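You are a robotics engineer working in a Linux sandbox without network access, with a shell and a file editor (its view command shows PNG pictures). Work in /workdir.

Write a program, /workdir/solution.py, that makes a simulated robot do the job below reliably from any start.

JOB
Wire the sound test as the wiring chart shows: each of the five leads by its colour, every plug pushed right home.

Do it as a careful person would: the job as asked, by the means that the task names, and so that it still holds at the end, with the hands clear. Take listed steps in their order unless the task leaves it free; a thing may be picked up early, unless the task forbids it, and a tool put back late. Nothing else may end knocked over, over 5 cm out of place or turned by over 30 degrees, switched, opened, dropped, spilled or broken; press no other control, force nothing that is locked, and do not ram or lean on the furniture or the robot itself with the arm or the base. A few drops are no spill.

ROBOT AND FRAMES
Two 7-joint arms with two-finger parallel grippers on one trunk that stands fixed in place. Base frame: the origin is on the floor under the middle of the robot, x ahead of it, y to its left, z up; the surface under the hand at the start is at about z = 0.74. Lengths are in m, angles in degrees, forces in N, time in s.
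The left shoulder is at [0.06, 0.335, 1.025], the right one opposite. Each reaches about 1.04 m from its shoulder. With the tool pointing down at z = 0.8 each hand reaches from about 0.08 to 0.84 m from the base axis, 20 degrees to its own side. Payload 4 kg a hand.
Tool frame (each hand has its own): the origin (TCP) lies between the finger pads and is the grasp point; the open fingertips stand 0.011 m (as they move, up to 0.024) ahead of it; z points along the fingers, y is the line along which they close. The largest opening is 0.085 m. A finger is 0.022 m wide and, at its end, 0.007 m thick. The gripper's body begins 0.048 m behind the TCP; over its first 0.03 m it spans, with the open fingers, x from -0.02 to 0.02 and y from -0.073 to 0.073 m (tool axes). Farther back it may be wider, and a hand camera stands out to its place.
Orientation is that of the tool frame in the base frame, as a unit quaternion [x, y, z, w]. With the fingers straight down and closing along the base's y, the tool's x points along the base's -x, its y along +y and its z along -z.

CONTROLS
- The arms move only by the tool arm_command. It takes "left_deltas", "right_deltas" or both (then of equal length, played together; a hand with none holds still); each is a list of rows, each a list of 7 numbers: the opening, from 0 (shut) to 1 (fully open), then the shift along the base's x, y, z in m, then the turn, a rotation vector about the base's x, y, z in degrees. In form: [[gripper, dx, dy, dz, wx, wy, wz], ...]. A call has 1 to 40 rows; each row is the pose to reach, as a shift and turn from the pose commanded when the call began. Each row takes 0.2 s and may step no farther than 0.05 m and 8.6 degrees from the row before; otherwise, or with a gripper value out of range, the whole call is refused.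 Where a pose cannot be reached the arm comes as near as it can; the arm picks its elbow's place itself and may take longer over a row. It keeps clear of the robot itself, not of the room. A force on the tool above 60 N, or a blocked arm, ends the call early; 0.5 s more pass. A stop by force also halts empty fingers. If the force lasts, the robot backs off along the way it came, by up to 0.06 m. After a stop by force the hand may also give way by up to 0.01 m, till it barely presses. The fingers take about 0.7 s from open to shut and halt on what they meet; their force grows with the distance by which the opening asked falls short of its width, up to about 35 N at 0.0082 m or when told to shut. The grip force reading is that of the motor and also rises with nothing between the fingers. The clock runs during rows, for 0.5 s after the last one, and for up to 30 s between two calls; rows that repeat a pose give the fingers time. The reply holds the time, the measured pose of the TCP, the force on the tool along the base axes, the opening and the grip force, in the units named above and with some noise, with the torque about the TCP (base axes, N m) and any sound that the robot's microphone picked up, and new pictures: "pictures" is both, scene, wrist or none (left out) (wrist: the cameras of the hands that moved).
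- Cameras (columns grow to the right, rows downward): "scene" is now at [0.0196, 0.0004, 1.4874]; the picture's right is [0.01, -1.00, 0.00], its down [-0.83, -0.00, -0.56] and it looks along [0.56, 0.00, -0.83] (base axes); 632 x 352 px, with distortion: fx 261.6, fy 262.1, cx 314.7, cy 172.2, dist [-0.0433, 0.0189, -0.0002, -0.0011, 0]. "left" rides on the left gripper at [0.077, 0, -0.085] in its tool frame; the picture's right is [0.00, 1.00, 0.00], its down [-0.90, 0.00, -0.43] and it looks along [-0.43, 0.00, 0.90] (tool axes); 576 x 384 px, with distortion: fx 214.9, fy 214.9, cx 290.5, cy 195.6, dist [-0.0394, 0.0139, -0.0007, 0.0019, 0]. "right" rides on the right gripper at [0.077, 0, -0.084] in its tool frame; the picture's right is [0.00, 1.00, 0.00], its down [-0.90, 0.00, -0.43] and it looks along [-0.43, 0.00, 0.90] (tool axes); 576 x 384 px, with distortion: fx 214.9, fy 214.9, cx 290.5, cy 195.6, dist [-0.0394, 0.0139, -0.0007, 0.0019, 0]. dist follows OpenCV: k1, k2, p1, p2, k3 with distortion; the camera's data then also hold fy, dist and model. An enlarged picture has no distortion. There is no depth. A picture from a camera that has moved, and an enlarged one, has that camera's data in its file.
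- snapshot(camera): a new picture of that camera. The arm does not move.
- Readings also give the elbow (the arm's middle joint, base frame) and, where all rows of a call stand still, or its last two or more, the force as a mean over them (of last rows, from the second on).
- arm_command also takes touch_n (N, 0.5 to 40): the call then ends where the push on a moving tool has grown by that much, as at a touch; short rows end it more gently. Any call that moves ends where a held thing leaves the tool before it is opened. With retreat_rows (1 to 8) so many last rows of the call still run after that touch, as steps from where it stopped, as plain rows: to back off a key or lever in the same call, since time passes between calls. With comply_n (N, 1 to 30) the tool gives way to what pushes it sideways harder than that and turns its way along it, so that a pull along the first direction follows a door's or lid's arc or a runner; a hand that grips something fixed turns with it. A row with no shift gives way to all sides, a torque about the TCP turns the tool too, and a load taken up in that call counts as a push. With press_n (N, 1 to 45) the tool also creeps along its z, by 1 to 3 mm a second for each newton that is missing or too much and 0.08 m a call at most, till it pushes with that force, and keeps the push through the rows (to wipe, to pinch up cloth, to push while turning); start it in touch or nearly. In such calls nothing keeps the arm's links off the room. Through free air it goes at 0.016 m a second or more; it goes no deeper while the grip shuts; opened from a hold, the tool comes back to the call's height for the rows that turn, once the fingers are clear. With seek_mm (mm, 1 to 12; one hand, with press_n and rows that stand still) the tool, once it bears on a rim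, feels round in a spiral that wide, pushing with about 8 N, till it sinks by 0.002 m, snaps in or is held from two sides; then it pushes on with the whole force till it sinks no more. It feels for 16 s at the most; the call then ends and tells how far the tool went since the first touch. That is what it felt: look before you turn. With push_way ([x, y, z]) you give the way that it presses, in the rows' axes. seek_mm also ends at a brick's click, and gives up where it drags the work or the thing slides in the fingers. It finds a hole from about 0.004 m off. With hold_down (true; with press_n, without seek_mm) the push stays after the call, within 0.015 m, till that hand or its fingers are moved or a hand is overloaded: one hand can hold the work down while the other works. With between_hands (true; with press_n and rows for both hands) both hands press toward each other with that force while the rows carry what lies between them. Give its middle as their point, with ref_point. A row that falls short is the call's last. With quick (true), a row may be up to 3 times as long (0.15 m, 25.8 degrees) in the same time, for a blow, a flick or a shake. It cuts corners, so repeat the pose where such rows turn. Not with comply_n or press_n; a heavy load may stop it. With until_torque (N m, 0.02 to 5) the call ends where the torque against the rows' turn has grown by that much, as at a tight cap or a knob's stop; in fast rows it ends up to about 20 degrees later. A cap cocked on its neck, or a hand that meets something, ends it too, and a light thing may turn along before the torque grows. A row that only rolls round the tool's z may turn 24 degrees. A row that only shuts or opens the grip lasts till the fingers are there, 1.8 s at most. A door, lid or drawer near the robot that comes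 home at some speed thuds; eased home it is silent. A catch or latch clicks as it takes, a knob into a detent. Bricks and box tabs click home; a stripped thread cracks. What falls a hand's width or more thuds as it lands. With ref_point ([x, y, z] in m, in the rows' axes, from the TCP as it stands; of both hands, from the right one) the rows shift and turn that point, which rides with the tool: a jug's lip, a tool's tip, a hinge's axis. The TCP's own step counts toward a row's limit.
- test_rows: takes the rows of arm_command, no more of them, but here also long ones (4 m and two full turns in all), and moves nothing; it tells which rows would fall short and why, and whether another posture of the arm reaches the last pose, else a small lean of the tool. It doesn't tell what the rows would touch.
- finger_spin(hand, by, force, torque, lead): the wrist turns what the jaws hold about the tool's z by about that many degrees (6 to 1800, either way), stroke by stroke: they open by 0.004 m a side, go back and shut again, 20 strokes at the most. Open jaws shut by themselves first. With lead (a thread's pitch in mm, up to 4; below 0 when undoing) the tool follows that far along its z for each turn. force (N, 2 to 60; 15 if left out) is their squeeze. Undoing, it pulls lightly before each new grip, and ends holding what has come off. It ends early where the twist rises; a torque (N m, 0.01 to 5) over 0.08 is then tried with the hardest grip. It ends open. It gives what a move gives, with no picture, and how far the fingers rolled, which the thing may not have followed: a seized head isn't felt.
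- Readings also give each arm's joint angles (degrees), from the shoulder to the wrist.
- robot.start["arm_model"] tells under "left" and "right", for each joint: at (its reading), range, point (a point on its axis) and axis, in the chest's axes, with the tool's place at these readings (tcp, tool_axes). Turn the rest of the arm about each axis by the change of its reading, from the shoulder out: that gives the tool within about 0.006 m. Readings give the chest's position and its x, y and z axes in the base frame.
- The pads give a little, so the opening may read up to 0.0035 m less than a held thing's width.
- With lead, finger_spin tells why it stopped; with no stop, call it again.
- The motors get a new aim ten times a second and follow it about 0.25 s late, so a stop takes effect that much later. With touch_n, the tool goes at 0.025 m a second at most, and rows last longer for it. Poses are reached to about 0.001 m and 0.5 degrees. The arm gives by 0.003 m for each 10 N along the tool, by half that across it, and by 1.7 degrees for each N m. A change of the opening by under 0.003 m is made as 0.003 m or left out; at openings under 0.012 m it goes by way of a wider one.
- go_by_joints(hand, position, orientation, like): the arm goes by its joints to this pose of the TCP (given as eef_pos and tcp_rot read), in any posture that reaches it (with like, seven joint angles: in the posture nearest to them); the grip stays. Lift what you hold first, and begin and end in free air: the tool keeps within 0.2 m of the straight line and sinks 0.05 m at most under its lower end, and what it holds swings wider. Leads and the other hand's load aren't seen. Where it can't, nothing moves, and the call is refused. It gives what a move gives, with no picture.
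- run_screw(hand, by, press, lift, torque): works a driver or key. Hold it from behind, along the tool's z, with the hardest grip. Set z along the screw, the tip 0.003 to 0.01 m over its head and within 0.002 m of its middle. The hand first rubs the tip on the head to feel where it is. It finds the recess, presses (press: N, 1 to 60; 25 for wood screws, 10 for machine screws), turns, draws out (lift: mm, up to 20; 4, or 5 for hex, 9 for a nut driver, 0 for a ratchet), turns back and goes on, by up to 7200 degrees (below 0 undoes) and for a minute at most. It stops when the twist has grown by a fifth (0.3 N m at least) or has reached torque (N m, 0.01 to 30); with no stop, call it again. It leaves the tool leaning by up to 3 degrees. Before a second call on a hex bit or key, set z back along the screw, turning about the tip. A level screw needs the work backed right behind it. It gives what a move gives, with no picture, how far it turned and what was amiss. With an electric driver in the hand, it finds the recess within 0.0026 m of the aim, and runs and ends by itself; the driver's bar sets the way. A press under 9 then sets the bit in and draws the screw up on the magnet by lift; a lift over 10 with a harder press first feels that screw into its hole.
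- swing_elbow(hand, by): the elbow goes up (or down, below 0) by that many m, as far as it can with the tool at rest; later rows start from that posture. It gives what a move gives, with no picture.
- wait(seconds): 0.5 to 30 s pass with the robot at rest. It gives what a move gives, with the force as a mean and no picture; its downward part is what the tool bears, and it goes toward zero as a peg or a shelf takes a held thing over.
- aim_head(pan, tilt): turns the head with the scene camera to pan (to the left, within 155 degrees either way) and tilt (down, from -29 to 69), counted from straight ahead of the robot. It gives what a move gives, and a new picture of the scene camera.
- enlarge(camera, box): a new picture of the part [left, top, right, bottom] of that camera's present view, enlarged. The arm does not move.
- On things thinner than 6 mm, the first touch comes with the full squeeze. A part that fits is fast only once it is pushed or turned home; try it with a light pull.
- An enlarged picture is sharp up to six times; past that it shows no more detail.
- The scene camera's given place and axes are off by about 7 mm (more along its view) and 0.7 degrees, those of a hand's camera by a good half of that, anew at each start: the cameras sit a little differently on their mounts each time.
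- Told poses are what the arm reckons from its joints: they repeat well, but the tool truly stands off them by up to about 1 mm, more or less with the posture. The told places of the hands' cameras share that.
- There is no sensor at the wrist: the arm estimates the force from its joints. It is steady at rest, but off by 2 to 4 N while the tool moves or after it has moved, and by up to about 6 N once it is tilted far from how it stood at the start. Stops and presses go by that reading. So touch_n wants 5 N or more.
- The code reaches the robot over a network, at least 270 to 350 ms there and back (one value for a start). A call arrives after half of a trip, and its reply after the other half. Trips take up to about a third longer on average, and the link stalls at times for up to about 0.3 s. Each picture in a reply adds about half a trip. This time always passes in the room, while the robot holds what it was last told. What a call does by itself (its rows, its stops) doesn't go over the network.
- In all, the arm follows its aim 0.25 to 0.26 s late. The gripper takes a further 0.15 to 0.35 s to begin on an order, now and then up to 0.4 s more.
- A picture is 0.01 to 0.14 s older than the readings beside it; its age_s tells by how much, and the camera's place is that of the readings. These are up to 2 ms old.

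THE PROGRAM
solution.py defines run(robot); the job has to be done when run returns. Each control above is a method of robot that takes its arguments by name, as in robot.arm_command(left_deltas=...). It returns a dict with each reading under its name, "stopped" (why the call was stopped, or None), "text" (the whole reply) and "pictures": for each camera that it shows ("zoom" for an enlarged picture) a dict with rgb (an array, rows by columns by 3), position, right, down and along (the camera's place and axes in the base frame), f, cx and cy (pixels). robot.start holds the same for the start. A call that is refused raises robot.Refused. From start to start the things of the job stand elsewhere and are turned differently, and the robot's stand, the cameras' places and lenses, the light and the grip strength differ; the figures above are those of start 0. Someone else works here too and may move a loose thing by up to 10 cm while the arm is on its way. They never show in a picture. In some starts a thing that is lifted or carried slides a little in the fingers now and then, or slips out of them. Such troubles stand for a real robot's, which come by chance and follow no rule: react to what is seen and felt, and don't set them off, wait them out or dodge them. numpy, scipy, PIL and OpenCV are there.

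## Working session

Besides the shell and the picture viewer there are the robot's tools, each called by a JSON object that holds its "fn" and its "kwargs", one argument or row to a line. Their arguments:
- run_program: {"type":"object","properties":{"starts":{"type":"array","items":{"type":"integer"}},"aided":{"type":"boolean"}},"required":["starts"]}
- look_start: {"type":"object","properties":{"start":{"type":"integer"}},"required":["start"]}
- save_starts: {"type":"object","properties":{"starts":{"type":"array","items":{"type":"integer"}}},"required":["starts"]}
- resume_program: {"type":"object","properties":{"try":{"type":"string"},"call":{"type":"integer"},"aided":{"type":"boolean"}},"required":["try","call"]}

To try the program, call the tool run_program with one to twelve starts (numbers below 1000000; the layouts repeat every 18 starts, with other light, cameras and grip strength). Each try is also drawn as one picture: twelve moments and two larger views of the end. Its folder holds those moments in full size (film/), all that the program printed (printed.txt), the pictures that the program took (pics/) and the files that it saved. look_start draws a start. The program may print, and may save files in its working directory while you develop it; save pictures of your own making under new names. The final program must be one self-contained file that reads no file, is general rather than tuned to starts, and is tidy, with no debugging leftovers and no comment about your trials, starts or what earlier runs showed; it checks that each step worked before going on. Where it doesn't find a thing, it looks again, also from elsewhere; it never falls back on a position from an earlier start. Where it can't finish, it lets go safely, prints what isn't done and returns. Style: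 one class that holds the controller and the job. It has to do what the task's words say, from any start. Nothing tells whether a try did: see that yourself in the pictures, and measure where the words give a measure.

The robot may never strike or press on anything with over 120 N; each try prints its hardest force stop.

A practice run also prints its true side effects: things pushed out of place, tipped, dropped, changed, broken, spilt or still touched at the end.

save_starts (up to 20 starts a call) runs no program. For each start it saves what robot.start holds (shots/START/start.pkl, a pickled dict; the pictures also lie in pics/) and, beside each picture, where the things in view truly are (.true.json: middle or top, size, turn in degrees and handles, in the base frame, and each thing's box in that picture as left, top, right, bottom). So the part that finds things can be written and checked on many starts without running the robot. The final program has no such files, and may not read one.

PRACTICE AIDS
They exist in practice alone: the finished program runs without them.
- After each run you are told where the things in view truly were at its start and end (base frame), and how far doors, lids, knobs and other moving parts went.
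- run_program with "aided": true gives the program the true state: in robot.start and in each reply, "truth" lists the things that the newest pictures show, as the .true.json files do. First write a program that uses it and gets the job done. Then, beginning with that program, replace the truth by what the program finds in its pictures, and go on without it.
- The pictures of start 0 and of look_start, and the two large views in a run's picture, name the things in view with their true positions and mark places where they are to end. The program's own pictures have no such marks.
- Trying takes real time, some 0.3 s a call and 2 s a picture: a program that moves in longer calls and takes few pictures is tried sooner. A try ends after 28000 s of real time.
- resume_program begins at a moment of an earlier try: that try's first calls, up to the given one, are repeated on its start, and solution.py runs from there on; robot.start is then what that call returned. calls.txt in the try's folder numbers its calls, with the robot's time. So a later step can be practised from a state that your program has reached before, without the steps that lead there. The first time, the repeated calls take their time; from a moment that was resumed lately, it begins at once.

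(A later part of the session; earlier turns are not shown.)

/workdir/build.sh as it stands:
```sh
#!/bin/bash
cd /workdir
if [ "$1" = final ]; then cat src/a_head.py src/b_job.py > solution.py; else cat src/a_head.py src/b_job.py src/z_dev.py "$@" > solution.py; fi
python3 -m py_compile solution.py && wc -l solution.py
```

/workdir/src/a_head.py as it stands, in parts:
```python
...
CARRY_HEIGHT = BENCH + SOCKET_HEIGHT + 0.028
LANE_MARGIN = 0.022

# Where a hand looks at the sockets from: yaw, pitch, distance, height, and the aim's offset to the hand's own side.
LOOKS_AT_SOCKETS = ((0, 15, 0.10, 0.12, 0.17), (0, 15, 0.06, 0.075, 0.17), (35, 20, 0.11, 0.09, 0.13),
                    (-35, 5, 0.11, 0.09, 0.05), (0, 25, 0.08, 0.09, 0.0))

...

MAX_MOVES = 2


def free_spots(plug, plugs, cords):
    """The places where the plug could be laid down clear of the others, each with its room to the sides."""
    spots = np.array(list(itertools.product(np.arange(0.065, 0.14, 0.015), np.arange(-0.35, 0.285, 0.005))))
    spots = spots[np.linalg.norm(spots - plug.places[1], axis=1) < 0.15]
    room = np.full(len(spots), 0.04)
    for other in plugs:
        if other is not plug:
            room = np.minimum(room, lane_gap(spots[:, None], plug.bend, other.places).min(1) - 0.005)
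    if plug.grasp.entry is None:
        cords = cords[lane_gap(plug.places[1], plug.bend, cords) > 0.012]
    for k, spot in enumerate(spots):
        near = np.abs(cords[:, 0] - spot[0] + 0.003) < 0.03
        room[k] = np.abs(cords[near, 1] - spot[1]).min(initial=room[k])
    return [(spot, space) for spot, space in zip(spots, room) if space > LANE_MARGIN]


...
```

```bash
cd /workdir && cat src/b_job.py
```

```text
class SoundTest:
    """Controls the robot and does the job."""

    def __init__(self, robot):
        self.robot = robot
        self.reading = dict(robot.start)
        self.grip = {hand: 1.0 for hand in HANDS}
        self.plain = {camera: make_view(picture) for camera, picture in robot.start["pictures"].items()}
        self.tool_at_plain = {hand: self.pose(hand) for hand in HANDS}
        self.mount = {camera: np.zeros(6) for camera in self.plain}
        self.sockets = {}
        self.row = self.chart = self.cords = None
        self.pushed_home, self.wired = set(), set()
        self.moves, self.failures = [0] * len(SOCKET_ROW), [0] * len(SOCKET_ROW)

    # ------------------------------------------------------------ moving

    def pose(self, hand):
        return (np.array(self.reading[hand + "_eef_pos"], float),
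                Rotation.from_quat(self.reading[hand + "_tcp_rot"]).as_matrix())

    def rows(self, hand, poses, step):
        """Rows that lead from where the hand is through the poses, and rest on the last."""
        start, start_axes = at, axes = self.pose(hand)
        rows = []
        for goal, goal_axes in poses:
            swing = Rotation.from_matrix(goal_axes @ axes.T).as_rotvec(degrees=True)
            count = int(max(np.linalg.norm(goal - at) / step, np.linalg.norm(swing) / 7.5)) + 1
            for share in np.arange(1, count + 1) / count:
                turned = Rotation.from_rotvec(swing * share, degrees=True) * Rotation.from_matrix(axes @ start_axes.T)
                rows.append([self.grip[hand], *(at + (goal - at) * share - start), *turned.as_rotvec(degrees=True)])
            at, axes = goal, goal_axes
        return np.array(rows + rows[-1:] * 2)

    def command(self, rows, **options):
        self.reading = self.robot.arm_command(**{hand + "_deltas": np.asarray(rows[hand], float).tolist() for hand in rows},
                                              **options)
        return self.reading

    def move(self, hand, *poses, step=0.045, **options):
        """Lead one hand through the poses; tells whether it got to the last one."""
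        for pose in poses[:-1]:
            if len(self.rows(hand, poses, step)) <= 40:
                break
            if not self.move(hand, pose, step=step):
                return False
            poses = poses[1:]
        rows = self.rows(hand, poses, step)
        while len(rows) > 40:
            if self.command({hand: rows[:36]})["stopped"]:
                return False
            rows = self.rows(hand, poses, step)
        stopped = self.command({hand: rows}, **options)["stopped"]
        return not stopped and np.linalg.norm(self.pose(hand)[0] - poses[-1][0]) < 0.005

    def set_gap(self, hand, gap):
        self.grip[hand] = gap / FULL_OPENING
        return self.command({hand: [[self.grip[hand], 0, 0, 0, 0, 0, 0]]})[hand + "_finger_gap"]

    def park(self, hand, shift=(0, 0, 0)):
        """Take the hand up and aside, from where its camera overlooks the leads."""
        at, axes = self.pose(hand)
        if self.row is None:
            goal = np.array([0.36, 0.40 * SIDE[hand], 1.0]), tool_axes(0, 0)
        else:
            goal = (np.array([self.row[0] - 0.15, 0.55 * self.row[1] + 0.33 * SIDE[hand], 1.0]) + shift,
                    turn("x", -33 * SIDE[hand]) @ tool_axes(0, 0))
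        if np.linalg.norm(at - goal[0]) > 0.015:
            self.grip[hand] = 1.0 if at[2] > BENCH + 0.08 else self.grip[hand]
            rise = [(np.array([at[0] - 0.01, at[1], TRAVEL_HEIGHT]), axes)] if at[2] < TRAVEL_HEIGHT - 0.01 else []
            self.move(hand, *rise, goal)

    # ------------------------------------------------------------ looking

    def look(self, camera, points):
        """An enlarged view of the points."""
        plain = self.plain[camera]
        if camera in HANDS:
            (then, axes_then), (now, axes_now) = self.tool_at_plain[camera], self.pose(camera)
            change = axes_now @ axes_then.T
            plain = SimpleNamespace(**{**vars(plain), "origin": now + change @ (plain.origin - then),
                                       "axes": plain.axes @ change.T})
        uv = project(remounted(plain, self.mount[camera]), np.reshape(points, (-1, 3)))
        size = np.array(plain.rgb.shape[1::-1])
        half = np.maximum(np.ptp(uv, axis=0) / 2 + 2, size / 12)
        middle = np.clip((uv.min(0) + uv.max(0)) / 2, 0, size)
        box = np.clip([middle - half, middle + half], 0, size).round().astype(int).ravel().tolist()
        return remounted(make_view(self.robot.enlarge(camera=camera, box=box)["pictures"]["zoom"]), self.mount[camera])

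    def on_bench(self, out, left, height=0.0):
        """The points that lie out from the panel, left of its middle and over the bench."""
        x, y, yaw = self.row
        return grid(np.array([x, y, BENCH + height]), -heading(yaw), heading(yaw + 90), out, left)

    def find_instruments(self):
        for pan, tilt in ((0, 50), (0, 42), (12, 48), (-12, 48), (0, 58)):
            self.reading = self.robot.aim_head(pan=pan, tilt=tilt)
            self.plain["scene"] = make_view(self.reading["pictures"]["scene"])
            self.row = find_socket_row(self.plain["scene"])
            if self.row is None:
                continue
            self.chart = read_chart(self.look("scene", [self.on_bench([-0.15, -0.3], [-0.3, 0.3], height)
                                                         for height in (0.08, 0.32)]))
            if self.chart is not None:
                return
        raise RuntimeError("the sockets or the wiring chart were not found")

    def calibrate(self, hand):
        """Look at the sockets from several sides, to learn their places and how this hand's camera sits."""
        views = []
        for shift in (0.0, 0.04):
            for yaw, pitch, distance, height, left in LOOKS_AT_SOCKETS:
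                yaw = self.row[2] + yaw * SIDE[hand]
                aim = self.on_bench([0], [(left + shift) * SIDE[hand]], height)[0, 0]
                self.move(hand, (aim - distance * heading(yaw), tool_axes(yaw, pitch)), pictures="wrist")
                views.append(make_view(self.reading["pictures"][hand]))
            fit = fit_mount(views, self.row)
            if fit is not None and fit[3] < 0.0005 and (fit[2] >= 2).sum() >= 5:
                self.mount[hand], self.sockets[hand] = fit[:2]
                return
        raise RuntimeError(f"the {hand} hand's camera could not make out the sockets")

    def calibrate_head(self):
        sockets = (self.sockets["left"] + self.sockets["right"]) / 2
        yaw = yaw_of(SOCKET_ROW @ (sockets - sockets.mean(0))) - 90
        row = (*(sockets - row_points(0, 0, yaw)).mean(0)[:2], yaw)
        self.mount["scene"][:3] = self.plain["scene"].axes @ np.array([row[0] - self.row[0], row[1] - self.row[1], 0])
        self.row = row
        first = self.mount["scene"]
        fit = fit_mount([self.look("scene", self.on_bench([-0.04, 0.04], [-0.32, 0.3], SOCKET_HEIGHT))], row, True)
        if fit is not None:
            self.mount["scene"] = first + fit[0]

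    def overlook(self, shift, far, right):
        """Views of the bench from the head and from both hands."""
        for hand in HANDS:
            self.park(hand, shift)
        area = self.on_bench(np.linspace(-0.01, far, 4), np.linspace(right, 0.33, 4))
        ground = self.on_bench(np.arange(0.04, 0.26, 0.01), np.arange(-0.35, 0.28, 0.01))
        return [add_colour_maps(self.look(camera, area), ground) for camera in ("scene", *HANDS)]

    def prepare(self):
        for hand in HANDS:
            self.park(hand)
        self.find_instruments()
        for hand in HANDS:
            self.calibrate(hand)
            self.park(hand)
        self.calibrate_head()

    def in_panel(self, points):
        """Points as (out from the panel, to the left of its middle)."""
        return ((points - [*self.row[:2], 0]) @ turn("z", self.row[2]))[..., :2] * [-1, 1]

    def home(self, hand, socket):
        """Where the middle of a plug is when it is right home in the socket."""
        return self.sockets[hand][socket] - HALF_LENGTH * heading(self.row[2])

    def survey(self):
        """Look over the bench, if need be again and wider: check the seated plugs, and give the loose ones."""
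        for shift, far, right in OVERLOOKS:
            views = self.overlook(shift, far, right)
            self.wired = {socket for socket in self.pushed_home if self.shows_seated(views, socket)}
            area = self.on_bench(np.arange(0.008, far, 0.001), np.arange(right, 0.32, 0.001))
            cloud, colours = carve(views, (area[::2, ::2] + height * UP for height in np.arange(0.002, 0.058, 0.002)))
            plugs = [plug for k, colour in enumerate(COLOURS)
                     for plug in self.loose_plugs(views, area, colour, cloud[colours == k])]
            if len(plugs) + len(self.wired) == len(SOCKET_ROW):
                break
        self.map_obstacles(cloud, colours, plugs)
        return plugs

    def shows_seated(self, views, socket):
        body = self.on_bench(np.arange(0.008, 0.025, 0.004), SOCKET_ROW[socket] + np.array([-0.003, 0.003]), SOCKET_HEIGHT)
        return filled(views, body)[COLOURS.index(self.chart[socket])].mean() > 0.4

    def find_plugs(self, views, area, colour, lead, sockets):
        """Up to one plug of this colour for each of the sockets; lead is the points that its lead fills."""
        out, left = np.moveaxis(self.in_panel(area), -1, 0)
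        at_other_sockets = (out < 0.053) & (np.abs(left[..., None] - SOCKET_ROW[sockets]) > 0.012).all(-1)
        found = []
        for height in HALF_WIDTH + np.arange(0, 0.043, 0.007):
            if sum(likeness > 0.75 for likeness, _, _ in found) < len(sockets):
                points = area + height * UP
                image = filled(views, points)[COLOURS.index(colour)] * ~(at_other_sockets & (height > 0.02))
                found = best_plugs(found + search_plugs(image, points, len(sockets)), len(sockets))
        plugs = []
        for likeness, middle, yaw in found:
            tail = trace_cord(lead, middle - 0.02 * heading(yaw), -heading(yaw))
            if likeness > 0.75 or len(tail) > 10:
                plugs.append(SimpleNamespace(middle=middle, ahead=heading(yaw), tail=tail, level=True, likeness=likeness))
        if len(plugs) < len(sockets):
            known = [plug.middle for plug in plugs] + [self.home("left", k) for k in self.wired if self.chart[k] == colour]
            lump = find_lump(lead[np.all([np.linalg.norm(lead - at, axis=1) > 0.022 for at in known + [UP]], 0)])
            tail = trace_cord(lead, lump[0] - 0.02 * lump[1], -lump[1]) if lump else []
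            if len(tail) > 10:
                plugs.append(SimpleNamespace(middle=lump[0], ahead=lump[1], tail=tail, level=False, likeness=0))
        return plugs

    def loose_plugs(self, views, area, colour, lead):
        """The plugs of one lead that are not seated, each with its socket and the lanes that seating it will cover."""
        pair = [k for k, wanted in enumerate(self.chart) if wanted == colour]
        sockets = [k for k in pair if k not in self.wired]
        plugs = sorted(self.find_plugs(views, area, colour, lead, sockets), key=lambda plug: -plug.middle[1])
        if len(plugs) == 1:
            sockets.sort(key=lambda k: abs(self.home("left", k)[1] - plugs[0].middle[1]))
        for socket, plug in zip(sockets, plugs):
            plug.colour, plug.lead, plug.socket, plug.yaw = colour, lead, socket, yaw_of(plug.ahead)
            plug.hand = "left" if plug.middle[1] + self.home("left", socket)[1] > 0 else "right"
            plug.places = self.in_panel(plug.middle + np.outer([0.02, 0, -0.02], plug.ahead))
            plug.moves, plug.failures = self.moves[socket], self.failures[socket]
            plug.bend = self.in_panel(plug.middle - 0.2 * heading(plug.yaw))
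            if len(sockets) == 2:
                plug.lanes = [(np.array([HALF_LENGTH, SOCKET_ROW[socket]]), plug.bend)]
            else:
                plug.lanes = [(np.array([HALF_LENGTH, SOCKET_ROW[k]]), np.array([0.2, SOCKET_ROW[pair].mean()])) for k in pair]
        return plugs

    def map_obstacles(self, cloud, colours, plugs):
        """Pick out the cords, and give each plug the cords and solid things round it and a grasp between them."""
        black = colours == COLOURS.index("black")
        cord = self.in_panel(cloud)[:, 0] > np.where(black, 0.05, 0.035)
        for plug in plugs:
            along, across, up = ((cloud - plug.middle) @ turn("z", plug.yaw)).T
            own = (colours == COLOURS.index(plug.colour)) & (np.abs(across) < 0.013) & (up < 0.02)
            shadow = black & (np.abs(across) < 0.02) & (up < 0.007)
            cord &= ~((own | shadow) & (along > -0.026) & (along < 0.025))
        cord[cord] = in_long_pieces(cloud[cord])
        self.cords = self.in_panel(cloud[cord & (cloud[:, 2] > BENCH + 0.005)])
        fixed = [self.on_bench([0], np.arange(-0.29, 0.28, 0.002), height)[0] for height in (0.013, 0.04, PANEL_HEIGHT)]
        fixed += [plug_edges(self.chart[k], self.home("left", k), self.row[2]) for k in self.wired]
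        for plug in plugs:
            tail = (black | (colours == COLOURS.index(plug.colour))) & (cKDTree(plug.tail).query(cloud)[0] < 0.009)
            plug.cords = cloud[cord & ~tail]
            plug.solids = np.vstack(fixed + [plug_edges(p.colour, p.middle, p.yaw) for p in plugs if p is not plug])
            plug.grasp = plan_grasp(plug)

    # ------------------------------------------------------------ handling plugs

    def holds_plug(self, hand):
        return self.grip[hand] == 0 and abs(self.reading[hand + "_finger_gap"] - 2 * HALF_WIDTH) < 0.0025

    def withdraw(self, hand):
        """Open a little and rise along the fingers, clear of the cords."""
        self.set_gap(hand, max(0.022, self.reading[hand + "_finger_gap"]))
        at, axes = self.pose(hand)
        self.move(hand, (at - axes[:, 2] * max(0.04, BENCH + 0.095 - at[2]), axes), step=0.02)

    def inspect(self, plug):
        """Look at a plug closely, if need be from two sides, and correct its place; tells whether it is still there."""
        hand, yaw, frame = plug.hand, plug.grasp.yaw, turn("z", plug.yaw)
        axes = tool_axes(yaw, GRASP_PITCH)
        hover = tcp_over(plug.middle, yaw, plug.middle[2] - HALF_WIDTH - BENCH) - 0.078 * axes[:, 2]
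        around = grid(plug.middle, frame[:, 0], frame[:, 1], np.linspace(-0.045, 0.035, 9), np.linspace(-0.04, 0.04, 9))
        aside = hover + turn("z", yaw) @ [0.005, 0.04 * SIDE[hand], 0.02]
        self.grip[hand] = GRASP_GAP / FULL_OPENING
        views = []
        for poses in ([(hover + 0.04 * UP, axes), (hover, axes)], [(aside, axes)]):
            if not self.move(hand, *poses):
                return False
            views.append(add_colour_maps(self.look(hand, around), around))
            middle, fitted, match = fit_plug(views, plug.colour, plug.middle, frame, (0.003, 0.003, 0.001, 3, 3, 6))
            if match > 0.75:
                break
        if match < 0.4 or np.linalg.norm(middle - plug.middle) > 0.009:
            return False
        plug.middle, plug.yaw, plug.ahead = middle, yaw_of(fitted[:, 0]), fitted[:, 0]
        plug.grasp = plan_grasp(plug)
        return True

    def close_on(self, plug):
        """Bring the fingers down round a plug and shut them; tells whether they got there."""
        hand, grasp = plug.hand, plug.grasp
        axes, left = tool_axes(grasp.yaw, GRASP_PITCH), heading(grasp.yaw + 90)
        tips, top = grasp.tips, grasp.place[2] + HALF_WIDTH + 0.001 - BENCH

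        def over(offset, height):
            return tcp_over(grasp.place, grasp.yaw, tips) + offset * left - axes[:, 2] * (height - tips), axes

        if grasp.entry is None:
            self.grip[hand] = grasp.gap / FULL_OPENING
            self.move(hand, over(grasp.offset, top + 0.06), over(grasp.offset, top + 0.035), step=0.02)
        else:
            self.set_gap(hand, 0)
            self.move(hand, over(grasp.entry, max(0.07, top + 0.02)), step=0.02)
            if not self.move(hand, over(grasp.entry, top), over(grasp.offset, top), step=0.005, touch_n=10):
                self.move(hand, over(grasp.offset, top + 0.005), step=0.005, touch_n=10)
            self.set_gap(hand, grasp.gap)
        if not self.move(hand, over(grasp.offset, tips), step=0.005, touch_n=8):
            if self.pose(hand)[0][2] > over(grasp.offset, top - 0.005)[0][2]:
                return False
            self.move(hand, (self.pose(hand)[0] + 0.001 * UP, axes))
        if abs(grasp.offset) > 0.001:
            self.move(hand, (self.pose(hand)[0] - 0.8 * grasp.offset * left, axes))
        self.set_gap(hand, 0)
        return True

    def draw_out(self, plug):
        """Draw a hemmed-in plug, held by any part, over the bench into the open."""
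        way = plug.grasp.tow
        if way is None:
            ways = [0.04 * heading(yaw) for yaw in range(-180, 180, 15)]
            out, left = self.in_panel(plug.middle + np.array(ways)).T
            inside = (out > 0.045) & (out < 0.24) & (left > -0.38) & (left < 0.29)
            way = way_out(plug, list(itertools.compress(ways, inside)) or ways)
        at, axes = self.pose(plug.hand)
        self.move(plug.hand, (at + 0.002 * UP, axes), (at + 0.002 * UP + way, axes), step=0.005, touch_n=7)

    def take_up(self, plug):
        """Note how the grasped plug sits in the tool's axes, and free it from what stands over it."""
        at, axes = self.pose(plug.hand)
        hold = SimpleNamespace(hand=plug.hand, colour=plug.colour, middle=(plug.middle - at) @ axes * [1, 0, 1],
                               ahead=unit(plug.ahead @ axes * [1, 0, 1]))
        if is_pinned(plug):
            self.move(plug.hand, (at - 0.025 * heading(plug.grasp.yaw), axes), step=0.008)
        return hold

    def carry(self, hold, middle):
        """Carry the plug over the cords and down to middle, pointing at the panel; tells whether it got there."""
        for _ in range(2):
            at, axes = self.pose(hold.hand)
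            lifted = at + UP * (CARRY_HEIGHT - (at + axes @ hold.middle)[2]), axes
            over = holding_pose(hold, np.array([*middle[:2], CARRY_HEIGHT]), self.row[2])
            if self.holds_plug(hold.hand) and self.move(hold.hand, lifted, over, holding_pose(hold, middle, self.row[2]),
                                                        step=0.018):
                return self.holds_plug(hold.hand)
        return False

    def lay_down(self, hold, spot):
        """Lower the held plug to the bench at spot; tells whether nothing was in its way."""
        middle = self.on_bench([spot[0]], [spot[1]], HALF_WIDTH)[0, 0]
        if not self.carry(hold, middle + 0.02 * UP):
            return False
        at, axes = holding_pose(hold, middle, self.row[2])
        self.move(hold.hand, (at, axes), step=0.004, touch_n=6)
        return self.pose(hold.hand)[0][2] < at[2] + 0.008

    def check_hold(self, hold):
        """Look how the plug sits between the fingers and correct hold; tells whether it is fit to be pushed."""
        at, axes = self.pose(hold.hand)
        middle, ahead, left = at + axes @ hold.middle, axes @ hold.ahead, axes[:, 1]
        view = self.look(hold.hand, grid(middle, ahead, left, [-0.045, 0.06], [-0.02, 0.02]))
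        add_colour_maps(view, grid(middle, ahead, left, np.linspace(-0.04, -0.025, 4), np.linspace(-0.025, 0.025, 11)))
        middle, frame, match = fit_held_plug(view, hold.colour, middle, np.c_[ahead, left, np.cross(ahead, left)])
        if match < 0.55:
            return False
        hold.middle, hold.ahead = (middle - at) @ axes, unit(frame[:, 0] @ axes * [1, 0, 1])
        level = np.degrees(np.arctan2(hold.ahead[2], -hold.ahead[0]))
        return (hold.middle[2] < FINGERTIP + 0.004 and -0.016 < hold.middle[0] < 0.003
                and HOLDING_PITCH[0] - 7 < level < HOLDING_PITCH[1] + 7)

    def seat(self, hold, socket):
        """Push the held plug home; tells whether it is fast there. If not, it is left in front of the socket."""
        hand, yaw, inward = hold.hand, self.row[2], heading(self.row[2])
        home = self.home(hand, socket)
        before = home - (PIN[hold.colour] + 0.016) * inward
        if not self.carry(hold, before):
            return False
        for force in (22, 30):
            if not self.check_hold(hold):
                return False
            self.move(hand, holding_pose(hold, before + 0.014 * inward, yaw), step=0.005)
            if not self.holds_plug(hand):
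                return False
            push = self.command({hand: np.zeros((5, 7))}, press_n=force, seek_mm=4, push_way=inward.tolist())
            at = self.pose(hand)[0]
            short = (holding_pose(hold, home, yaw)[0] - at) @ inward
            self.command({hand: np.tile([0, *(-0.0025 * inward), 0, 0, 0], (3, 1))})
            gives = (at - self.pose(hand)[0]) @ inward
            log('SEAT', hold.colour, socket, 'snap', 'snap' in push['text'], 'short', round(short * 1000, 1), 'follows', round(gives * 1000, 1), 'off', np.round((at - holding_pose(hold, home, yaw)[0]) * 1000, 1))
            if "snap" in push["text"] and gives < 0.0016 and short < 0.005:
                return True
            at, axes = self.pose(hand)
            self.move(hand, (at - inward * max(0.008, PIN[hold.colour] + 0.008 - short), axes),
                      holding_pose(hold, before, yaw), step=0.005)
            if not self.holds_plug(hand):
                return False
        return False

    # ------------------------------------------------------------ the job

    def handle(self, plug, spot, plugs):
        """Take a plug and seat it, or lay it aside at spot; tells whether that worked."""
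        if plug.grasp.tow is None and not self.inspect(plug) or not self.close_on(plug):
            return False
        if not plug.grasp.seats:
            self.draw_out(plug)
            return False
        if not self.holds_plug(plug.hand):
            return False
        hold = self.take_up(plug)
        if spot is not None:
            self.moves[plug.socket] += 1
            if self.lay_down(hold, spot):
                return True
        if self.seat(hold, plug.socket):
            self.pushed_home.add(plug.socket)
            return True
        lane = np.array([0.08, SOCKET_ROW[plug.socket]])
        spots = free_spots(plug, plugs, self.cords) + [(plug.places[1], 0.0)]
        self.lay_down(hold, max(spots, key=lambda free: free[1] - 0.15 * np.linalg.norm(free[0] - lane))[0])
        return False

    def wire(self):
        self.prepare()
        for _ in range(45):
            plugs = self.survey()
            if len(self.wired) == len(SOCKET_ROW):
                return
            if not plugs:
                raise RuntimeError("no loose plug is to be seen")
            plug, spot = choose_step(plugs, self.cords)
            worked = self.handle(plug, spot, plugs)
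            self.failures[plug.socket] = 0 if worked else plug.failures + 1
            self.withdraw(plug.hand)
        raise RuntimeError("too many attempts failed")

    def let_go(self):
        """Lay down whatever is held, and take the hands clear."""
        for hand in HANDS:
            at, axes = self.pose(hand)
            if self.holds_plug(hand):
                back = at - 0.03 * heading(self.row[2])
                self.move(hand, (back, axes), (np.array([*back[:2], BENCH + FINGERTIP]), axes), step=0.005, touch_n=6)
                self.withdraw(hand)
            self.park(hand)

    def run(self):
        try:
            self.wire()
        except (RuntimeError, self.robot.Refused) as trouble:
            self.let_go()
            open_sockets = [socket + 1 for socket in range(len(SOCKET_ROW)) if socket not in self.wired]
            print(f"Not finished: {trouble}. Sockets not wired, counted from the left: {open_sockets}")


def run(robot):
    SoundTest(robot).run()
```

```bash
cd /workdir && sed -n 355,476p src/a_head.py; cat src/z_dev.py src/y_dev.py src/y_res.py; cat mkstate.py; cat sumlog.py; ls runs
```

```text
    disc = cv2.getStructuringElement(cv2.MORPH_ELLIPSE, (int(9 * scale) | 1,) * 2)
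    _, _, stats, middles = cv2.connectedComponentsWithStats(cv2.morphologyEx(np.uint8(ink > 0.4), cv2.MORPH_OPEN, disc))
    dots = middles[1:][stats[1:, 2:4].max(1) < 26 * scale]
    dots = dots[np.argsort(dots[:, 0])]
    for first, last in itertools.combinations(range(len(dots)), 2):
        span = dots[last] - dots[first]
        between = dots[first:last + 1]
        line = between[np.abs((between - dots[first]) @ unit(np.array([-span[1], span[0]]))) < 4 * scale]
        if len(line) != 10 or np.diff(line[:, 0]).max() > 3 * np.diff(line[:, 0]).min():
            continue
        chart = []
        for u, v in line.round().astype(int):
            red, green, blue = logs[v - 1:v + 2, u - 1:u + 2].mean((0, 1))
            chroma = np.array([red - green, blue - green])
            if np.linalg.norm(chroma) < 0.3:
                chart.append("black")
            else:
                chart.append(max(CHROMA, key=lambda colour: unit(np.array(CHROMA[colour])) @ chroma))
        if all(chart.count(colour) == 2 for colour in COLOURS):
            return chart
    return None


# ---------------------------------------------------------------- plugs

def search_plugs(image, points, count):
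    """Search one colour's image of a level grid of points for plugs; gives up to count of (likeness, middle, yaw)."""
    to_index = np.linalg.pinv(np.array([points[1, 0] - points[0, 0], points[0, 1] - points[0, 0]]))
    marks = []
    for along, across, weight in PLUG_PATTERN:
        marks += [(x, y, weight / (len(along) * len(across))) for x in along for y in across]
    marks = np.array(marks)
    yaws = np.arange(-180, 180, 4)
    offsets = np.array([np.c_[marks[:, :2], np.zeros(len(marks))] @ turn("z", yaw).T @ to_index for yaw in yaws])
    thick = cv2.blur(image, (9, 9))
    found = []
    for _ in range(count + 4):
        cell = peak = np.unravel_index(thick.argmax(), thick.shape)
        if thick[peak] < 0.45:
            break
        for shifts in (np.mgrid[-16:17:2, -16:17:2], np.mgrid[-2:3, -2:3]):
            cells = np.clip(cell + shifts.reshape(2, -1).T, 0, np.array(image.shape) - 1)
            at = cells[:, None, None] + offsets
            likeness = map_coordinates(image, [at[..., 0], at[..., 1]], order=1) @ marks[:, 2]
            best, yaw = np.unravel_index(likeness.argmax(), likeness.shape)
            cell = cells[best]
        found.append((float(likeness.max()), points[tuple(cell)], float(yaws[yaw])))
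        local = (points - found[-1][1]) @ turn("z", yaws[yaw])
        thick[(np.abs(local[..., 0] + 0.003) < 0.024) & (np.abs(local[..., 1]) < 0.009)] = 0
        thick[np.linalg.norm(points - points[peak], axis=2) < 0.005] = 0
    return best_plugs(found, count)


def best_plugs(found, count):
    """The likeliest count of the plugs found, without those that are part of a likelier one."""
    kept = []
    for plug in sorted(found, key=lambda p: -p[0]):
        apart = [(plug[1] - middle) @ turn("z", yaw) for _, middle, yaw in kept]
        if plug[0] > 0.5 and not any(abs(x + 0.008) < 0.03 and abs(y) < 0.01 for x, y, _ in apart):
            kept.append(plug)
    return kept[:count]


def find_lump(points):
    """Where a lead's points lie as thick as a plug, however it is tilted, and its direction from the cord; or None."""
    counts = cKDTree(points).query_ball_point(points, 0.007, return_length=True)
    if counts.max(initial=0) < 110:
        return None
    middle = points[np.linalg.norm(points - points[counts.argmax()], axis=1) < 0.016].mean(0)
    ring = points[np.abs(np.linalg.norm(points - middle, axis=1) - 0.029) < 0.004]
    return (middle, unit(middle - np.median(ring, 0))) if len(ring) else None


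def plug_edges(colour, middle, yaw, behind=0.045):
    """Points along both upper edges of a level plug, from its pin's tip to this far behind its middle."""
    along = np.arange(HALF_LENGTH + PIN[colour], -behind, -0.001)
    half = np.interp(along, [-HALF_LENGTH - BOOT_LENGTH, -HALF_LENGTH], [CORD_RADIUS, BOOT_RADII[0]])
    half = np.where(np.abs(along) <= HALF_LENGTH, HALF_WIDTH, np.where(along > 0, CORD_RADIUS, half))
    return middle + np.vstack([np.c_[along, half, half], np.c_[along, -half, half]]) @ turn("z", yaw).T


def plug_outline(eye):
    """Points on a plug's outline seen from eye and their outward normals, in the plug's own axes."""
    look = unit(-eye)
    first = unit(np.cross(look, [1.0, 0.01, 0.0]))
    angles = np.linspace(0, 2 * np.pi, 144, endpoint=False)
    rays = np.outer(np.cos(angles), first) + np.outer(np.sin(angles), np.cross(look, first))
    core = np.array([HALF_LENGTH, HALF_WIDTH, HALF_WIDTH]) - CORNER
    corners = np.array(list(itertools.product((-1, 1), repeat=3))) * core
    balls = (corners[:, None] + CORNER * rays).reshape(-1, 3)
    plane = np.array([first, np.cross(look, first)])

    def flat(points):
        return (points - eye) @ plane.T / ((points - eye) @ look)[:, None]

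    hull = balls[cv2.convexHull(np.float32(flat(balls) * 1000), returnPoints=False)[:, 0]]
    hull = np.vstack([hull, hull[:1]])
    run = np.r_[0, np.cumsum(np.linalg.norm(np.diff(hull, axis=0), axis=1))]
    at = np.linspace(0, run[-1], 60, endpoint=False)
    body, ahead, behind = (np.stack([np.interp((at + d) % run[-1], run, hull[:, k]) for k in range(3)], 1)
                           for d in (0, 0.0004, -0.0004))
    normals = unit(np.cross(ahead - behind, body - eye))
    normals *= np.sign((normals * body).sum(1, keepdims=True))
    back = np.linspace(0.001, BOOT_LENGTH + 0.005, 11)
    radii = np.where(back < BOOT_LENGTH, np.interp(back, [0, BOOT_LENGTH], BOOT_RADII), CORD_RADIUS)
    spine = np.outer(-HALF_LENGTH - back, [1, 0, 0])
    tail = np.vstack([spine + np.outer(radii, first), spine - np.outer(radii, first)])
    beside_body = np.array([cv2.pointPolygonTest(np.float32(flat(hull) * 1000), tuple(map(float, p)), False) < 0
                            for p in flat(tail) * 1000])
    beside_boot = (body[:, 0] > -HALF_LENGTH + CORNER + 1e-4) | (np.abs(body @ first) > BOOT_RADII[0] + 0.0006)
    keep = np.r_[beside_boot, beside_body]
    return np.vstack([body, tail])[keep], np.vstack([normals, np.repeat([first, -first], len(back), 0)])[keep]


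def fit_plug(views, colour, middle, axes, spread, reaches=(0.005, 0.003, 0.002, 0.0012, 0.0012)):
    """Fit a plug's outline to the views. spread is how far it may shift along and turn about its axes (m, degrees).

    Gives its middle, its axes and the share of the outline that matches.
    """
    spread = np.array(spread, float)
    scaled = np.zeros(6)



# ================= DEV =================
import pickle, time, traceback
LOG = open('log.txt', 'w')
np.set_printoptions(precision=4, suppress=True, linewidth=200)
def log(*a): print(*a, file=LOG, flush=True)
def dump(name, obj): pickle.dump(obj, open(name + '.pkl', 'wb'))
def bare(v): return SimpleNamespace(**{k: x for k, x in vars(v).items() if k not in ('maps', 'light')})
class Proxy:
    def __init__(s, r): s.r = r; s.start = r.start; s.Refused = r.Refused; s.n = 0; s.truth = None
    def __getattr__(s, name):
        def call(**kw):
            rep = getattr(s.r, name)(**kw); s.n += 1
            s.truth = rep.get('truth', s.truth)
            opt = {k: (len(v) if k.endswith('deltas') else v) for k, v in kw.items()}
            hs = [h for h in HANDS if h + '_deltas' in kw]
            extra = [l[:160] for l in rep['text'].split('\n') if not l.startswith(('left', 'right', 'chest', 'head', 't:'))] if name != 'enlarge' else ''
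            log(f'    #{s.n} {name} {opt} t={rep.get("t")}', *[f"p{rep[h+'_eef_pos']} F{rep[h+'_force']} gap {rep[h+'_finger_gap']}" for h in hs], extra or '')
            return rep
        return call
_choose, _fit, _held, _way = choose_step, fit_plug, fit_held_plug, way_out
def gtext(g): return ' '.join(f'{k}={v if v is None or k in ("seats", "yaw") else round(float(v) * 1000, 1)}' if k != 'yaw' else f'yaw={v:.0f}' for k, v in vars(g).items() if k not in ('place', 'tow', 'merit')) + ('' if g.tow is None else f' TOW {np.round(g.tow * 1000)}')
def choose_step(plugs, cords):
    p, spot = _choose(plugs, cords)
    log('  loose:', *[f"{q.colour}{q.socket}({q.places[1,0]*1000:.0f},{q.places[1,1]*1000:.0f},{q.yaw:.0f} {q.likeness:.2f}{'' if q.grasp.entry is None else ' COVERED'}{'' if q.grasp.seats else ' HEMMED'})" for q in plugs])
    if len(plugs) + len(JOB.wired) != 10: log('MISSING', 10 - len(plugs) - len(JOB.wired))
    log('STEP', JOB.k, p.colour, p.socket, 'stage at' if spot is not None else 'seat', spot)
    return p, spot
def way_out(plug, ways):
    w = _way(plug, ways); log('DRAW', np.round(w * 1000), 'gap', JOB.reading[plug.hand + '_finger_gap']); return w
def fit_held_plug(*a):
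    JOB.inhold = True; r = _held(*a); JOB.inhold = False; JOB.match = round(r[2], 2); return r
def fit_plug(views, colour, middle, axes, spread, *a, **k):
    r = _fit(views, colour, middle, axes, spread, *a, **k)
    if JOB.inhold: return r
    JOB.nf += 1; dump(f'fit{JOB.k}_{JOB.nf}', ([bare(v) for v in views], colour, middle, axes, spread, r, JOB.robot.truth))
    log('FIT', colour, 'mid', r[0], 'moved', np.round((r[0] - middle) @ axes * 1000, 1), 'rot', np.round(Rotation.from_matrix(axes.T @ r[1]).as_rotvec(degrees=True), 1), 'match', round(r[2], 2), JOB.true(colour, r[0]))
    return r
class Dev(SoundTest):
    k = nf = 0; inhold = False
    def true(s, colour, near):
        T = [t for t in (s.robot.truth or []) if t['name'] == colour + ' plug']
        if not T: return ''
        t = min(T, key=lambda t: np.linalg.norm(t['centre'] - near)); y = t['yaw'] + 90
        return f"true-est {np.round((t['centre'] - heading(y) * (PIN[colour] - .01) / 2 - near) * 1000, 1)} yaw {y} tilt {t.get('tilt')}"
    def overlook(s, *a):
        v = super().overlook(*a); s.k += 1; s.nf = 0
        dump(f'survey{s.k}', (s.row, s.mount, s.sockets, [bare(x) for x in v], set(s.pushed_home), s.chart))
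        return v
    def survey(s, *a):
        r = super().survey(*a)
        if s.pushed_home != s.wired: log('WIRED CHANGED', s.pushed_home, s.wired)
        return r
    def close_on(s, plug):
        ok = super().close_on(plug)
        log('PICK', plug.hand, 'ok' if ok and (s.holds_plug(plug.hand) or not plug.grasp.seats) else 'FAILED', f'shift={(plug.grasp.place - plug.middle) @ heading(plug.yaw) * 1000:.0f}', gtext(plug.grasp), 'PINNED' if is_pinned(plug) else ''); return ok
    def look(s, *a):
        s.lastview = super().look(*a); return s.lastview
    def check_hold(s, hold):
        at, axes = s.pose(hold.hand); was = SimpleNamespace(**vars(hold))
        ok = super().check_hold(hold); s.nf += 1
        log('HOLD', ok, 'match', s.match, 'slid', np.round(axes @ (hold.middle - was.middle) * 1000, 1), 'tilt %.1f' % np.degrees(np.arcsin((axes @ hold.ahead)[2])), np.round(hold.middle * 1000, 1), s.true(hold.colour, at + axes @ hold.middle))
        dump(f'hold{s.k}_{s.nf}', (bare(s.lastview), was, at, axes, s.robot.truth, at)); return ok
def go(job):
    global JOB
    JOB = job; t0 = time.time()
    try: JOB.run()
    except Exception: log(traceback.format_exc()); print(traceback.format_exc()[-300:])
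    print('wired', len(JOB.wired), 'rounds', JOB.k, 'real', round(time.time() - t0))
def run(robot): go(Dev(Proxy(robot)))
def run(robot): go(resumed(Dev, robot))
# mkstate.py surveyN.pkl -> src/state.py (literal state for resume_program)
import pickle,sys,numpy as np
S=pickle.load(open(sys.argv[1],'rb'))
f=lambda d:'{'+','.join(f'{k!r}:np.array({np.round(v,6).tolist()})' for k,v in d.items())+'}'
open('src/state.py','w').write(f'''
def resumed(cls, robot):
    px = Proxy(robot); start = dict(px.wait(seconds=0.5)); start['pictures'] = {{c: px.snapshot(camera=c)['pictures'][c] for c in ('scene', 'left', 'right')}}
    px.start = start; j = cls(px)
    j.row, j.mount, j.sockets, j.pushed_home, j.chart = {tuple(map(float,S[0]))}, {f(S[1])}, {f(S[2])}, {set(map(int,S[4])) or "set()"}, {S[5]}
    j.prepare = lambda: None
    return j
''')
import sys,re
for d in sys.argv[1:]:
    print('==',d); out=[]; L=open(d+'/log.txt').read().split('\n')
    for l in L:
        if l.startswith('STEP'):
            w=l.split(); out.append(f"\n{w[1]}:{w[2]}{w[3]}"+(' stage'+''.join(w[6:]) if w[4]=='stage' else ''))
        elif l.startswith('FIT'):
            m=float(re.search(r'match (\S+)',l)[1]); mv=re.search(r'moved (\[.*?\])',l)[1]
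            if m<.8 or max(abs(float(x)) for x in mv[1:-1].split())>3.5: out.append(f' FIT {m} {mv}')
        elif l.startswith('PICK'):
            room=float(re.search(r'room=(\S+)',l)[1])
            if 'FAILED' in l or 'entry=None' not in l or 'seats=False' in l or 'PINNED' in l: out.append(' '+l.replace('seats=True ','').replace(' offset=0.0',''))
        elif l.startswith('HOLD'):
            sl=[float(x) for x in re.search(r'slid \[(.*?)\]',l)[1].split()]; t=float(re.search(r'tilt (\S+)',l)[1])
            if 'False' in l or max(map(abs,sl))>2.5 or abs(t)>4.5: out.append(' '+l)
        elif l.startswith('SEAT'):
            if 'False' in l: out.append(' '+l)
            else: out.append(' ok'+re.sub(r'\s+',' ',l.split('off')[1]))
        elif l.startswith('    #'):
            if ('stopped' in l and 'it sank' not in l) or 'thud' in l or 'short' in l: out.append(' '+re.sub(r"\{.*?\}| F\[.*?\]|arm_command| t=\S+|stopped in |the force on the tool changed.*",'',l.strip())[:200])
        elif l and not l.startswith('  loose'): out.append(' '+l[:200])
    print(re.sub(r'(ok \[[^\]]*\]|stage\S*)\n',r'\1 | ',''.join(out).strip()))
002_start0
003_start0
003_start1
003_start2
003_start3
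003_start4
003_start5
003_start6
003_start7
003_start8
004_start10
004_start11
004_start12
004_start13
004_start14
004_start15
004_start16
004_start17
004_start9
005_start0
005_start10
005_start3
005_start6
006_start0
007_start0
007_start3
007_start9
008_start0
009_start1
009_start2
009_start3
009_start4
010_start1
011_start1
012_start1
```

```bash
cd /workdir && ls runs/012_start1 | head -50; grep -n "STEP\|MISSING" runs/012_start1/log.txt; wc -l runs/012_start1/calls.txt; sed -n 215,330p runs/012_start1/calls.txt | cut -c1-110; nproc; free -g
```

```text
calls.txt
film
film.png
fit1_1.pkl
fit2_1.pkl
hold2_2.pkl
log.txt
pics
printed.txt
solution.py
survey1.pkl
survey2.pkl
survey3.pkl
survey4.pkl
survey5.pkl
9:STEP 1 yellow 8 seat None
30:STEP 2 green 7 seat None
277 runs/012_start1/calls.txt
215 414.8 s arm_command
216 416.4 s arm_command
217 417.9 s arm_command
218 419.4 s arm_command
219 420.8 s arm_command
220 422.7 s arm_command
221 425.9 s arm_command
222 427.3 s wait
223 427.6 s snapshot
224 428.2 s snapshot
225 428.8 s snapshot
226 429.3 s enlarge
227 429.9 s enlarge
228 430.5 s enlarge
229 434.6 s arm_command
230 435.1 s enlarge
231 436.7 s arm_command
232 438.4 s arm_command
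233 442.1 s arm_command
234 443.6 s arm_command
235 445.7 s arm_command
236 447.3 s arm_command
237 449.0 s arm_command
238 452.4 s arm_command
239 454.0 s arm_command
240 456.1 s arm_command
241 459.2 s arm_command
242 459.6 s enlarge
243 460.2 s enlarge
244 460.8 s enlarge
245 465.6 s arm_command
246 465.9 s enlarge
247 467.9 s arm_command
248 469.4 s arm_command
249 473.0 s arm_command
250 474.7 s arm_command
251 476.6 s arm_command
252 478.1 s arm_command
253 479.6 s arm_command
254 481.7 s arm_command
255 486.0 s arm_command
256 486.4 s enlarge
257 489.2 s arm_command
258 493.0 s arm_command
259 494.6 s arm_command
260 496.0 s arm_command
261 497.9 s arm_command
262 500.5 s arm_command
263 500.9 s enlarge
264 501.4 s enlarge
265 502.1 s enlarge
266 505.9 s arm_command
267 507.9 s arm_command
268 508.3 s enlarge
269 508.9 s enlarge
270 509.5 s enlarge
271 514.3 s arm_command
272 516.6 s arm_command
273 517.0 s enlarge
274 517.5 s enlarge
275 518.1 s enlarge
276 522.6 s arm_command
277 524.5 s arm_command
2
               total        used        free      shared  buff/cache   available
Mem:               3           0           3           0           0           3
Swap:              0           0           0
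```

```bash
cd /workdir && python3 - <<'E'
import re
s=open('src/a_head.py').read()
s=s.replace("\n\nMAX_MOVES = 2\n\n\ndef free_spots","\n\ndef free_spots")
s=s.replace("LANE_MARGIN = 0.022\n","LANE_MARGIN = 0.022\n\n# How often one plug may be laid aside to free a lane.\nMAX_MOVES = 2\n")
open('src/a_head.py','w').write(s)
E
grep -n "MAX_MOVES" src/a_head.py; python3 mkstate.py runs/012_start1/survey3.pkl; ./build.sh src/y_dev.py src/state.py src/y_res.py
```

```text
69:MAX_MOVES = 2
578:        if not hopeful[i] or under[i].any() or plug.moves >= MAX_MOVES:
1223 solution.py
```

{"fn": "resume_program", "kwargs": {
  "try": "012_start1",
  "call": 262,
  "aided": true
}}

```text
start 1: the program ran to its end; ended at 651 s after 87 calls; force stops 0; side effects: none; picture: runs/013_start1/film.png
truly, at the start (base frame, m): red lead middle [0.43, 0.072, 0.743]; red plug middle [0.554, 0.096, 0.747], turned -91.0 degrees; red plug middle [0.553, 0.042, 0.747], turned -91.0 degrees; black lead middle [0.409, 0.232, 0.743]; black plug middle [0.534, 0.253, 0.747], turned -93.0 degrees; black plug middle [0.531, 0.199, 0.747], turned -93.0 degrees; yellow lead middle [0.398, -0.184, 0.744]; yellow plug middle [0.505, -0.123, 0.747], turned -71.0 degrees; yellow plug middle [0.522, -0.164, 0.747], turned -73.0 degrees; blue lead middle [0.393, -0.007, 0.743]; blue plug middle [0.518, -0.019, 0.747], turned -108.0 degrees; blue plug middle [0.502, -0.07, 0.747], turned -108.0 degrees; green lead middle [0.397, -0.235, 0.743]; green plug middle [0.522, -0.22, 0.747], turned -96.0 degrees; green plug middle [0.516, -0.274, 0.747], turned -96.0 degrees; pressure peg middle [0.484, -0.5, 0.769], turned -90.0 degrees
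truly, at the end (base frame, m): red lead middle [0.494, 0.132, 0.761]; red plug middle [0.61, 0.22, 0.78], turned -90.0 degrees; red plug middle [0.61, 0.045, 0.78], turned -90.0 degrees; black lead middle [0.489, 0.129, 0.76]; black plug middle [0.61, 0.17, 0.78], turned -90.0 degrees; black plug middle [0.61, 0.095, 0.78], turned -90.0 degrees; yellow lead middle [0.501, -0.117, 0.762]; yellow plug middle [0.609, -0.005, 0.78], turned -90.0 degrees; yellow plug middle [0.609, -0.227, 0.78], turned -90.0 degrees; blue lead middle [0.492, -0.11, 0.757]; blue plug middle [0.609, -0.055, 0.78], turned -90.0 degrees; blue plug middle [0.609, -0.127, 0.78], turned -90.0 degrees; green lead middle [0.492, -0.236, 0.76]; green plug middle [0.609, -0.177, 0.78], turned -90.0 degrees; green plug middle [0.609, -0.31, 0.78], turned -90.0 degrees; pressure peg middle [0.484, -0.5, 0.769], turned -90.0 degrees
wired 10 rounds 8 real 244
```

```bash
cd /workdir && python3 sumlog.py runs/013_start1; grep -v "^    #" runs/013_start1/log.txt | cut -c1-260
```

```text
== runs/013_start1
1:yellow8 PICK right ok shift=-141 yaw=-29 seats=False offset=0.4 gap=19.2 entry=None tips=7.9 spare=44.0 room=3.2 TOW [-44.  24.   0.] PINNED
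2:yellow8 FIT 0.64 [ 8.7  2.1 -0.9] FIT 0.81 [16.2  2.3 -6.7]
3:yellow8 FIT 0.69 [8.1 2.  0.2] FIT 0.81 [16.5  2.2 -7.2]
4:yellow8 FIT 0.51 [3.3 2.8 0.2] FIT 0.81 [17.7  3.3 -7.5]
5:yellow8 FIT 0.51 [3.3 2.8 0.2] FIT 0.81 [16.9  3.3 -5.9]
6:yellow8 PICK right ok shift=-101 yaw=-42 seats=False offset=0.6 gap=21.2 entry=None tips=1.5 spare=44.0 room=17.6 TOW [-37.  33.   0.] PINNED
7:yellow8 PICK right ok shift=2 yaw=19 gap=18.0 entry=0.0 tips=4.8 spare=41.0 room=-6.1 PINNED ok [ 2.1 -0.1 0.7]
  loose: yellow8(19,-171,-19 0.00 HEMMED)
STEP 1 yellow 8 seat None
PICK right ok shift=-141 yaw=-29 seats=False offset=0.4 gap=19.2 entry=None tips=7.9 spare=44.0 room=3.2 TOW [-44.  24.   0.] PINNED
  loose: yellow8(74,-140,0 0.51 COVERED)
STEP 2 yellow 8 seat None
FIT yellow mid [ 0.5562 -0.1606  0.7596] moved [ 8.7  2.1 -0.9] rot [-2.1 -0.5  2.6] match 0.64 true-est [ 9.8  1.5 -8.6] yaw 2.0 tilt 70
FIT yellow mid [ 0.5638 -0.1605  0.7538] moved [16.2  2.3 -6.7] rot [-3.1 14.9  1.8] match 0.81 true-est [ 2.2  1.4 -2.8] yaw 2.0 tilt 70
  loose: yellow8(74,-140,0 0.52 COVERED HEMMED)
STEP 3 yellow 8 seat None
FIT yellow mid [ 0.5557 -0.1607  0.7607] moved [8.1 2.  0.2] rot [0.2 0.2 2.4] match 0.69 true-est [10.3  1.7 -9.7] yaw 2.0 tilt 70
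FIT yellow mid [ 0.564  -0.1605  0.7533] moved [16.5  2.2 -7.2] rot [-3.2 14.4  1.8] match 0.81 true-est [ 2.   1.4 -2.3] yaw 2.0 tilt 70
  loose: yellow8(75,-141,0 0.50 COVERED)
STEP 4 yellow 8 seat None
FIT yellow mid [ 0.5499 -0.1609  0.7607] moved [3.3 2.8 0.2] rot [ 0.3 -0.3  3. ] match 0.51 true-est [16.1  1.9 -9.7] yaw 2.0 tilt 70
FIT yellow mid [ 0.5643 -0.1604  0.753 ] moved [17.7  3.3 -7.5] rot [-3.  14.   1.8] match 0.81 true-est [ 1.7  1.3 -2. ] yaw 2.0 tilt 70
  loose: yellow8(75,-141,0 0.51 COVERED)
STEP 5 yellow 8 seat None
FIT yellow mid [ 0.5499 -0.161   0.7607] moved [3.3 2.8 0.2] rot [ 0.3 -0.3  3. ] match 0.51 true-est [16.1  1.9 -9.7] yaw 2.0 tilt 70
FIT yellow mid [ 0.5634 -0.1604  0.7546] moved [16.9  3.3 -5.9] rot [-2.2 15.6  1.7] match 0.81 true-est [ 2.6  1.4 -3.6] yaw 2.0 tilt 70
  loose: yellow8(75,-141,0 0.52 HEMMED)
STEP 6 yellow 8 seat None
PICK right ok shift=-101 yaw=-42 seats=False offset=0.6 gap=21.2 entry=None tips=1.5 spare=44.0 room=17.6 TOW [-37.  33.   0.] PINNED
  loose: yellow8(96,-122,16 0.69 COVERED)
STEP 7 yellow 8 seat None
FIT yellow mid [ 0.5283 -0.1431  0.7483] moved [3.  0.8 1.8] rot [15.3  4.4  2.5] match 0.97 true-est [-1.2  0.5  0.7] yaw 18.0 tilt 85
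PICK right ok shift=2 yaw=19 seats=True offset=0.0 gap=18.0 entry=0.0 tips=4.8 spare=41.0 room=-6.1 PINNED
HOLD True match 0.97 slid [ 1.6 -1.2 -0.2] tilt 2.5 [ 0.8 -1.2 22.3] true-est [-0.3  1.4 -0.2] yaw 1.0 tilt 94
SEAT yellow 8 snap True short -2.1 follows 0.1 off [ 2.1 -0.1  0.7]
```

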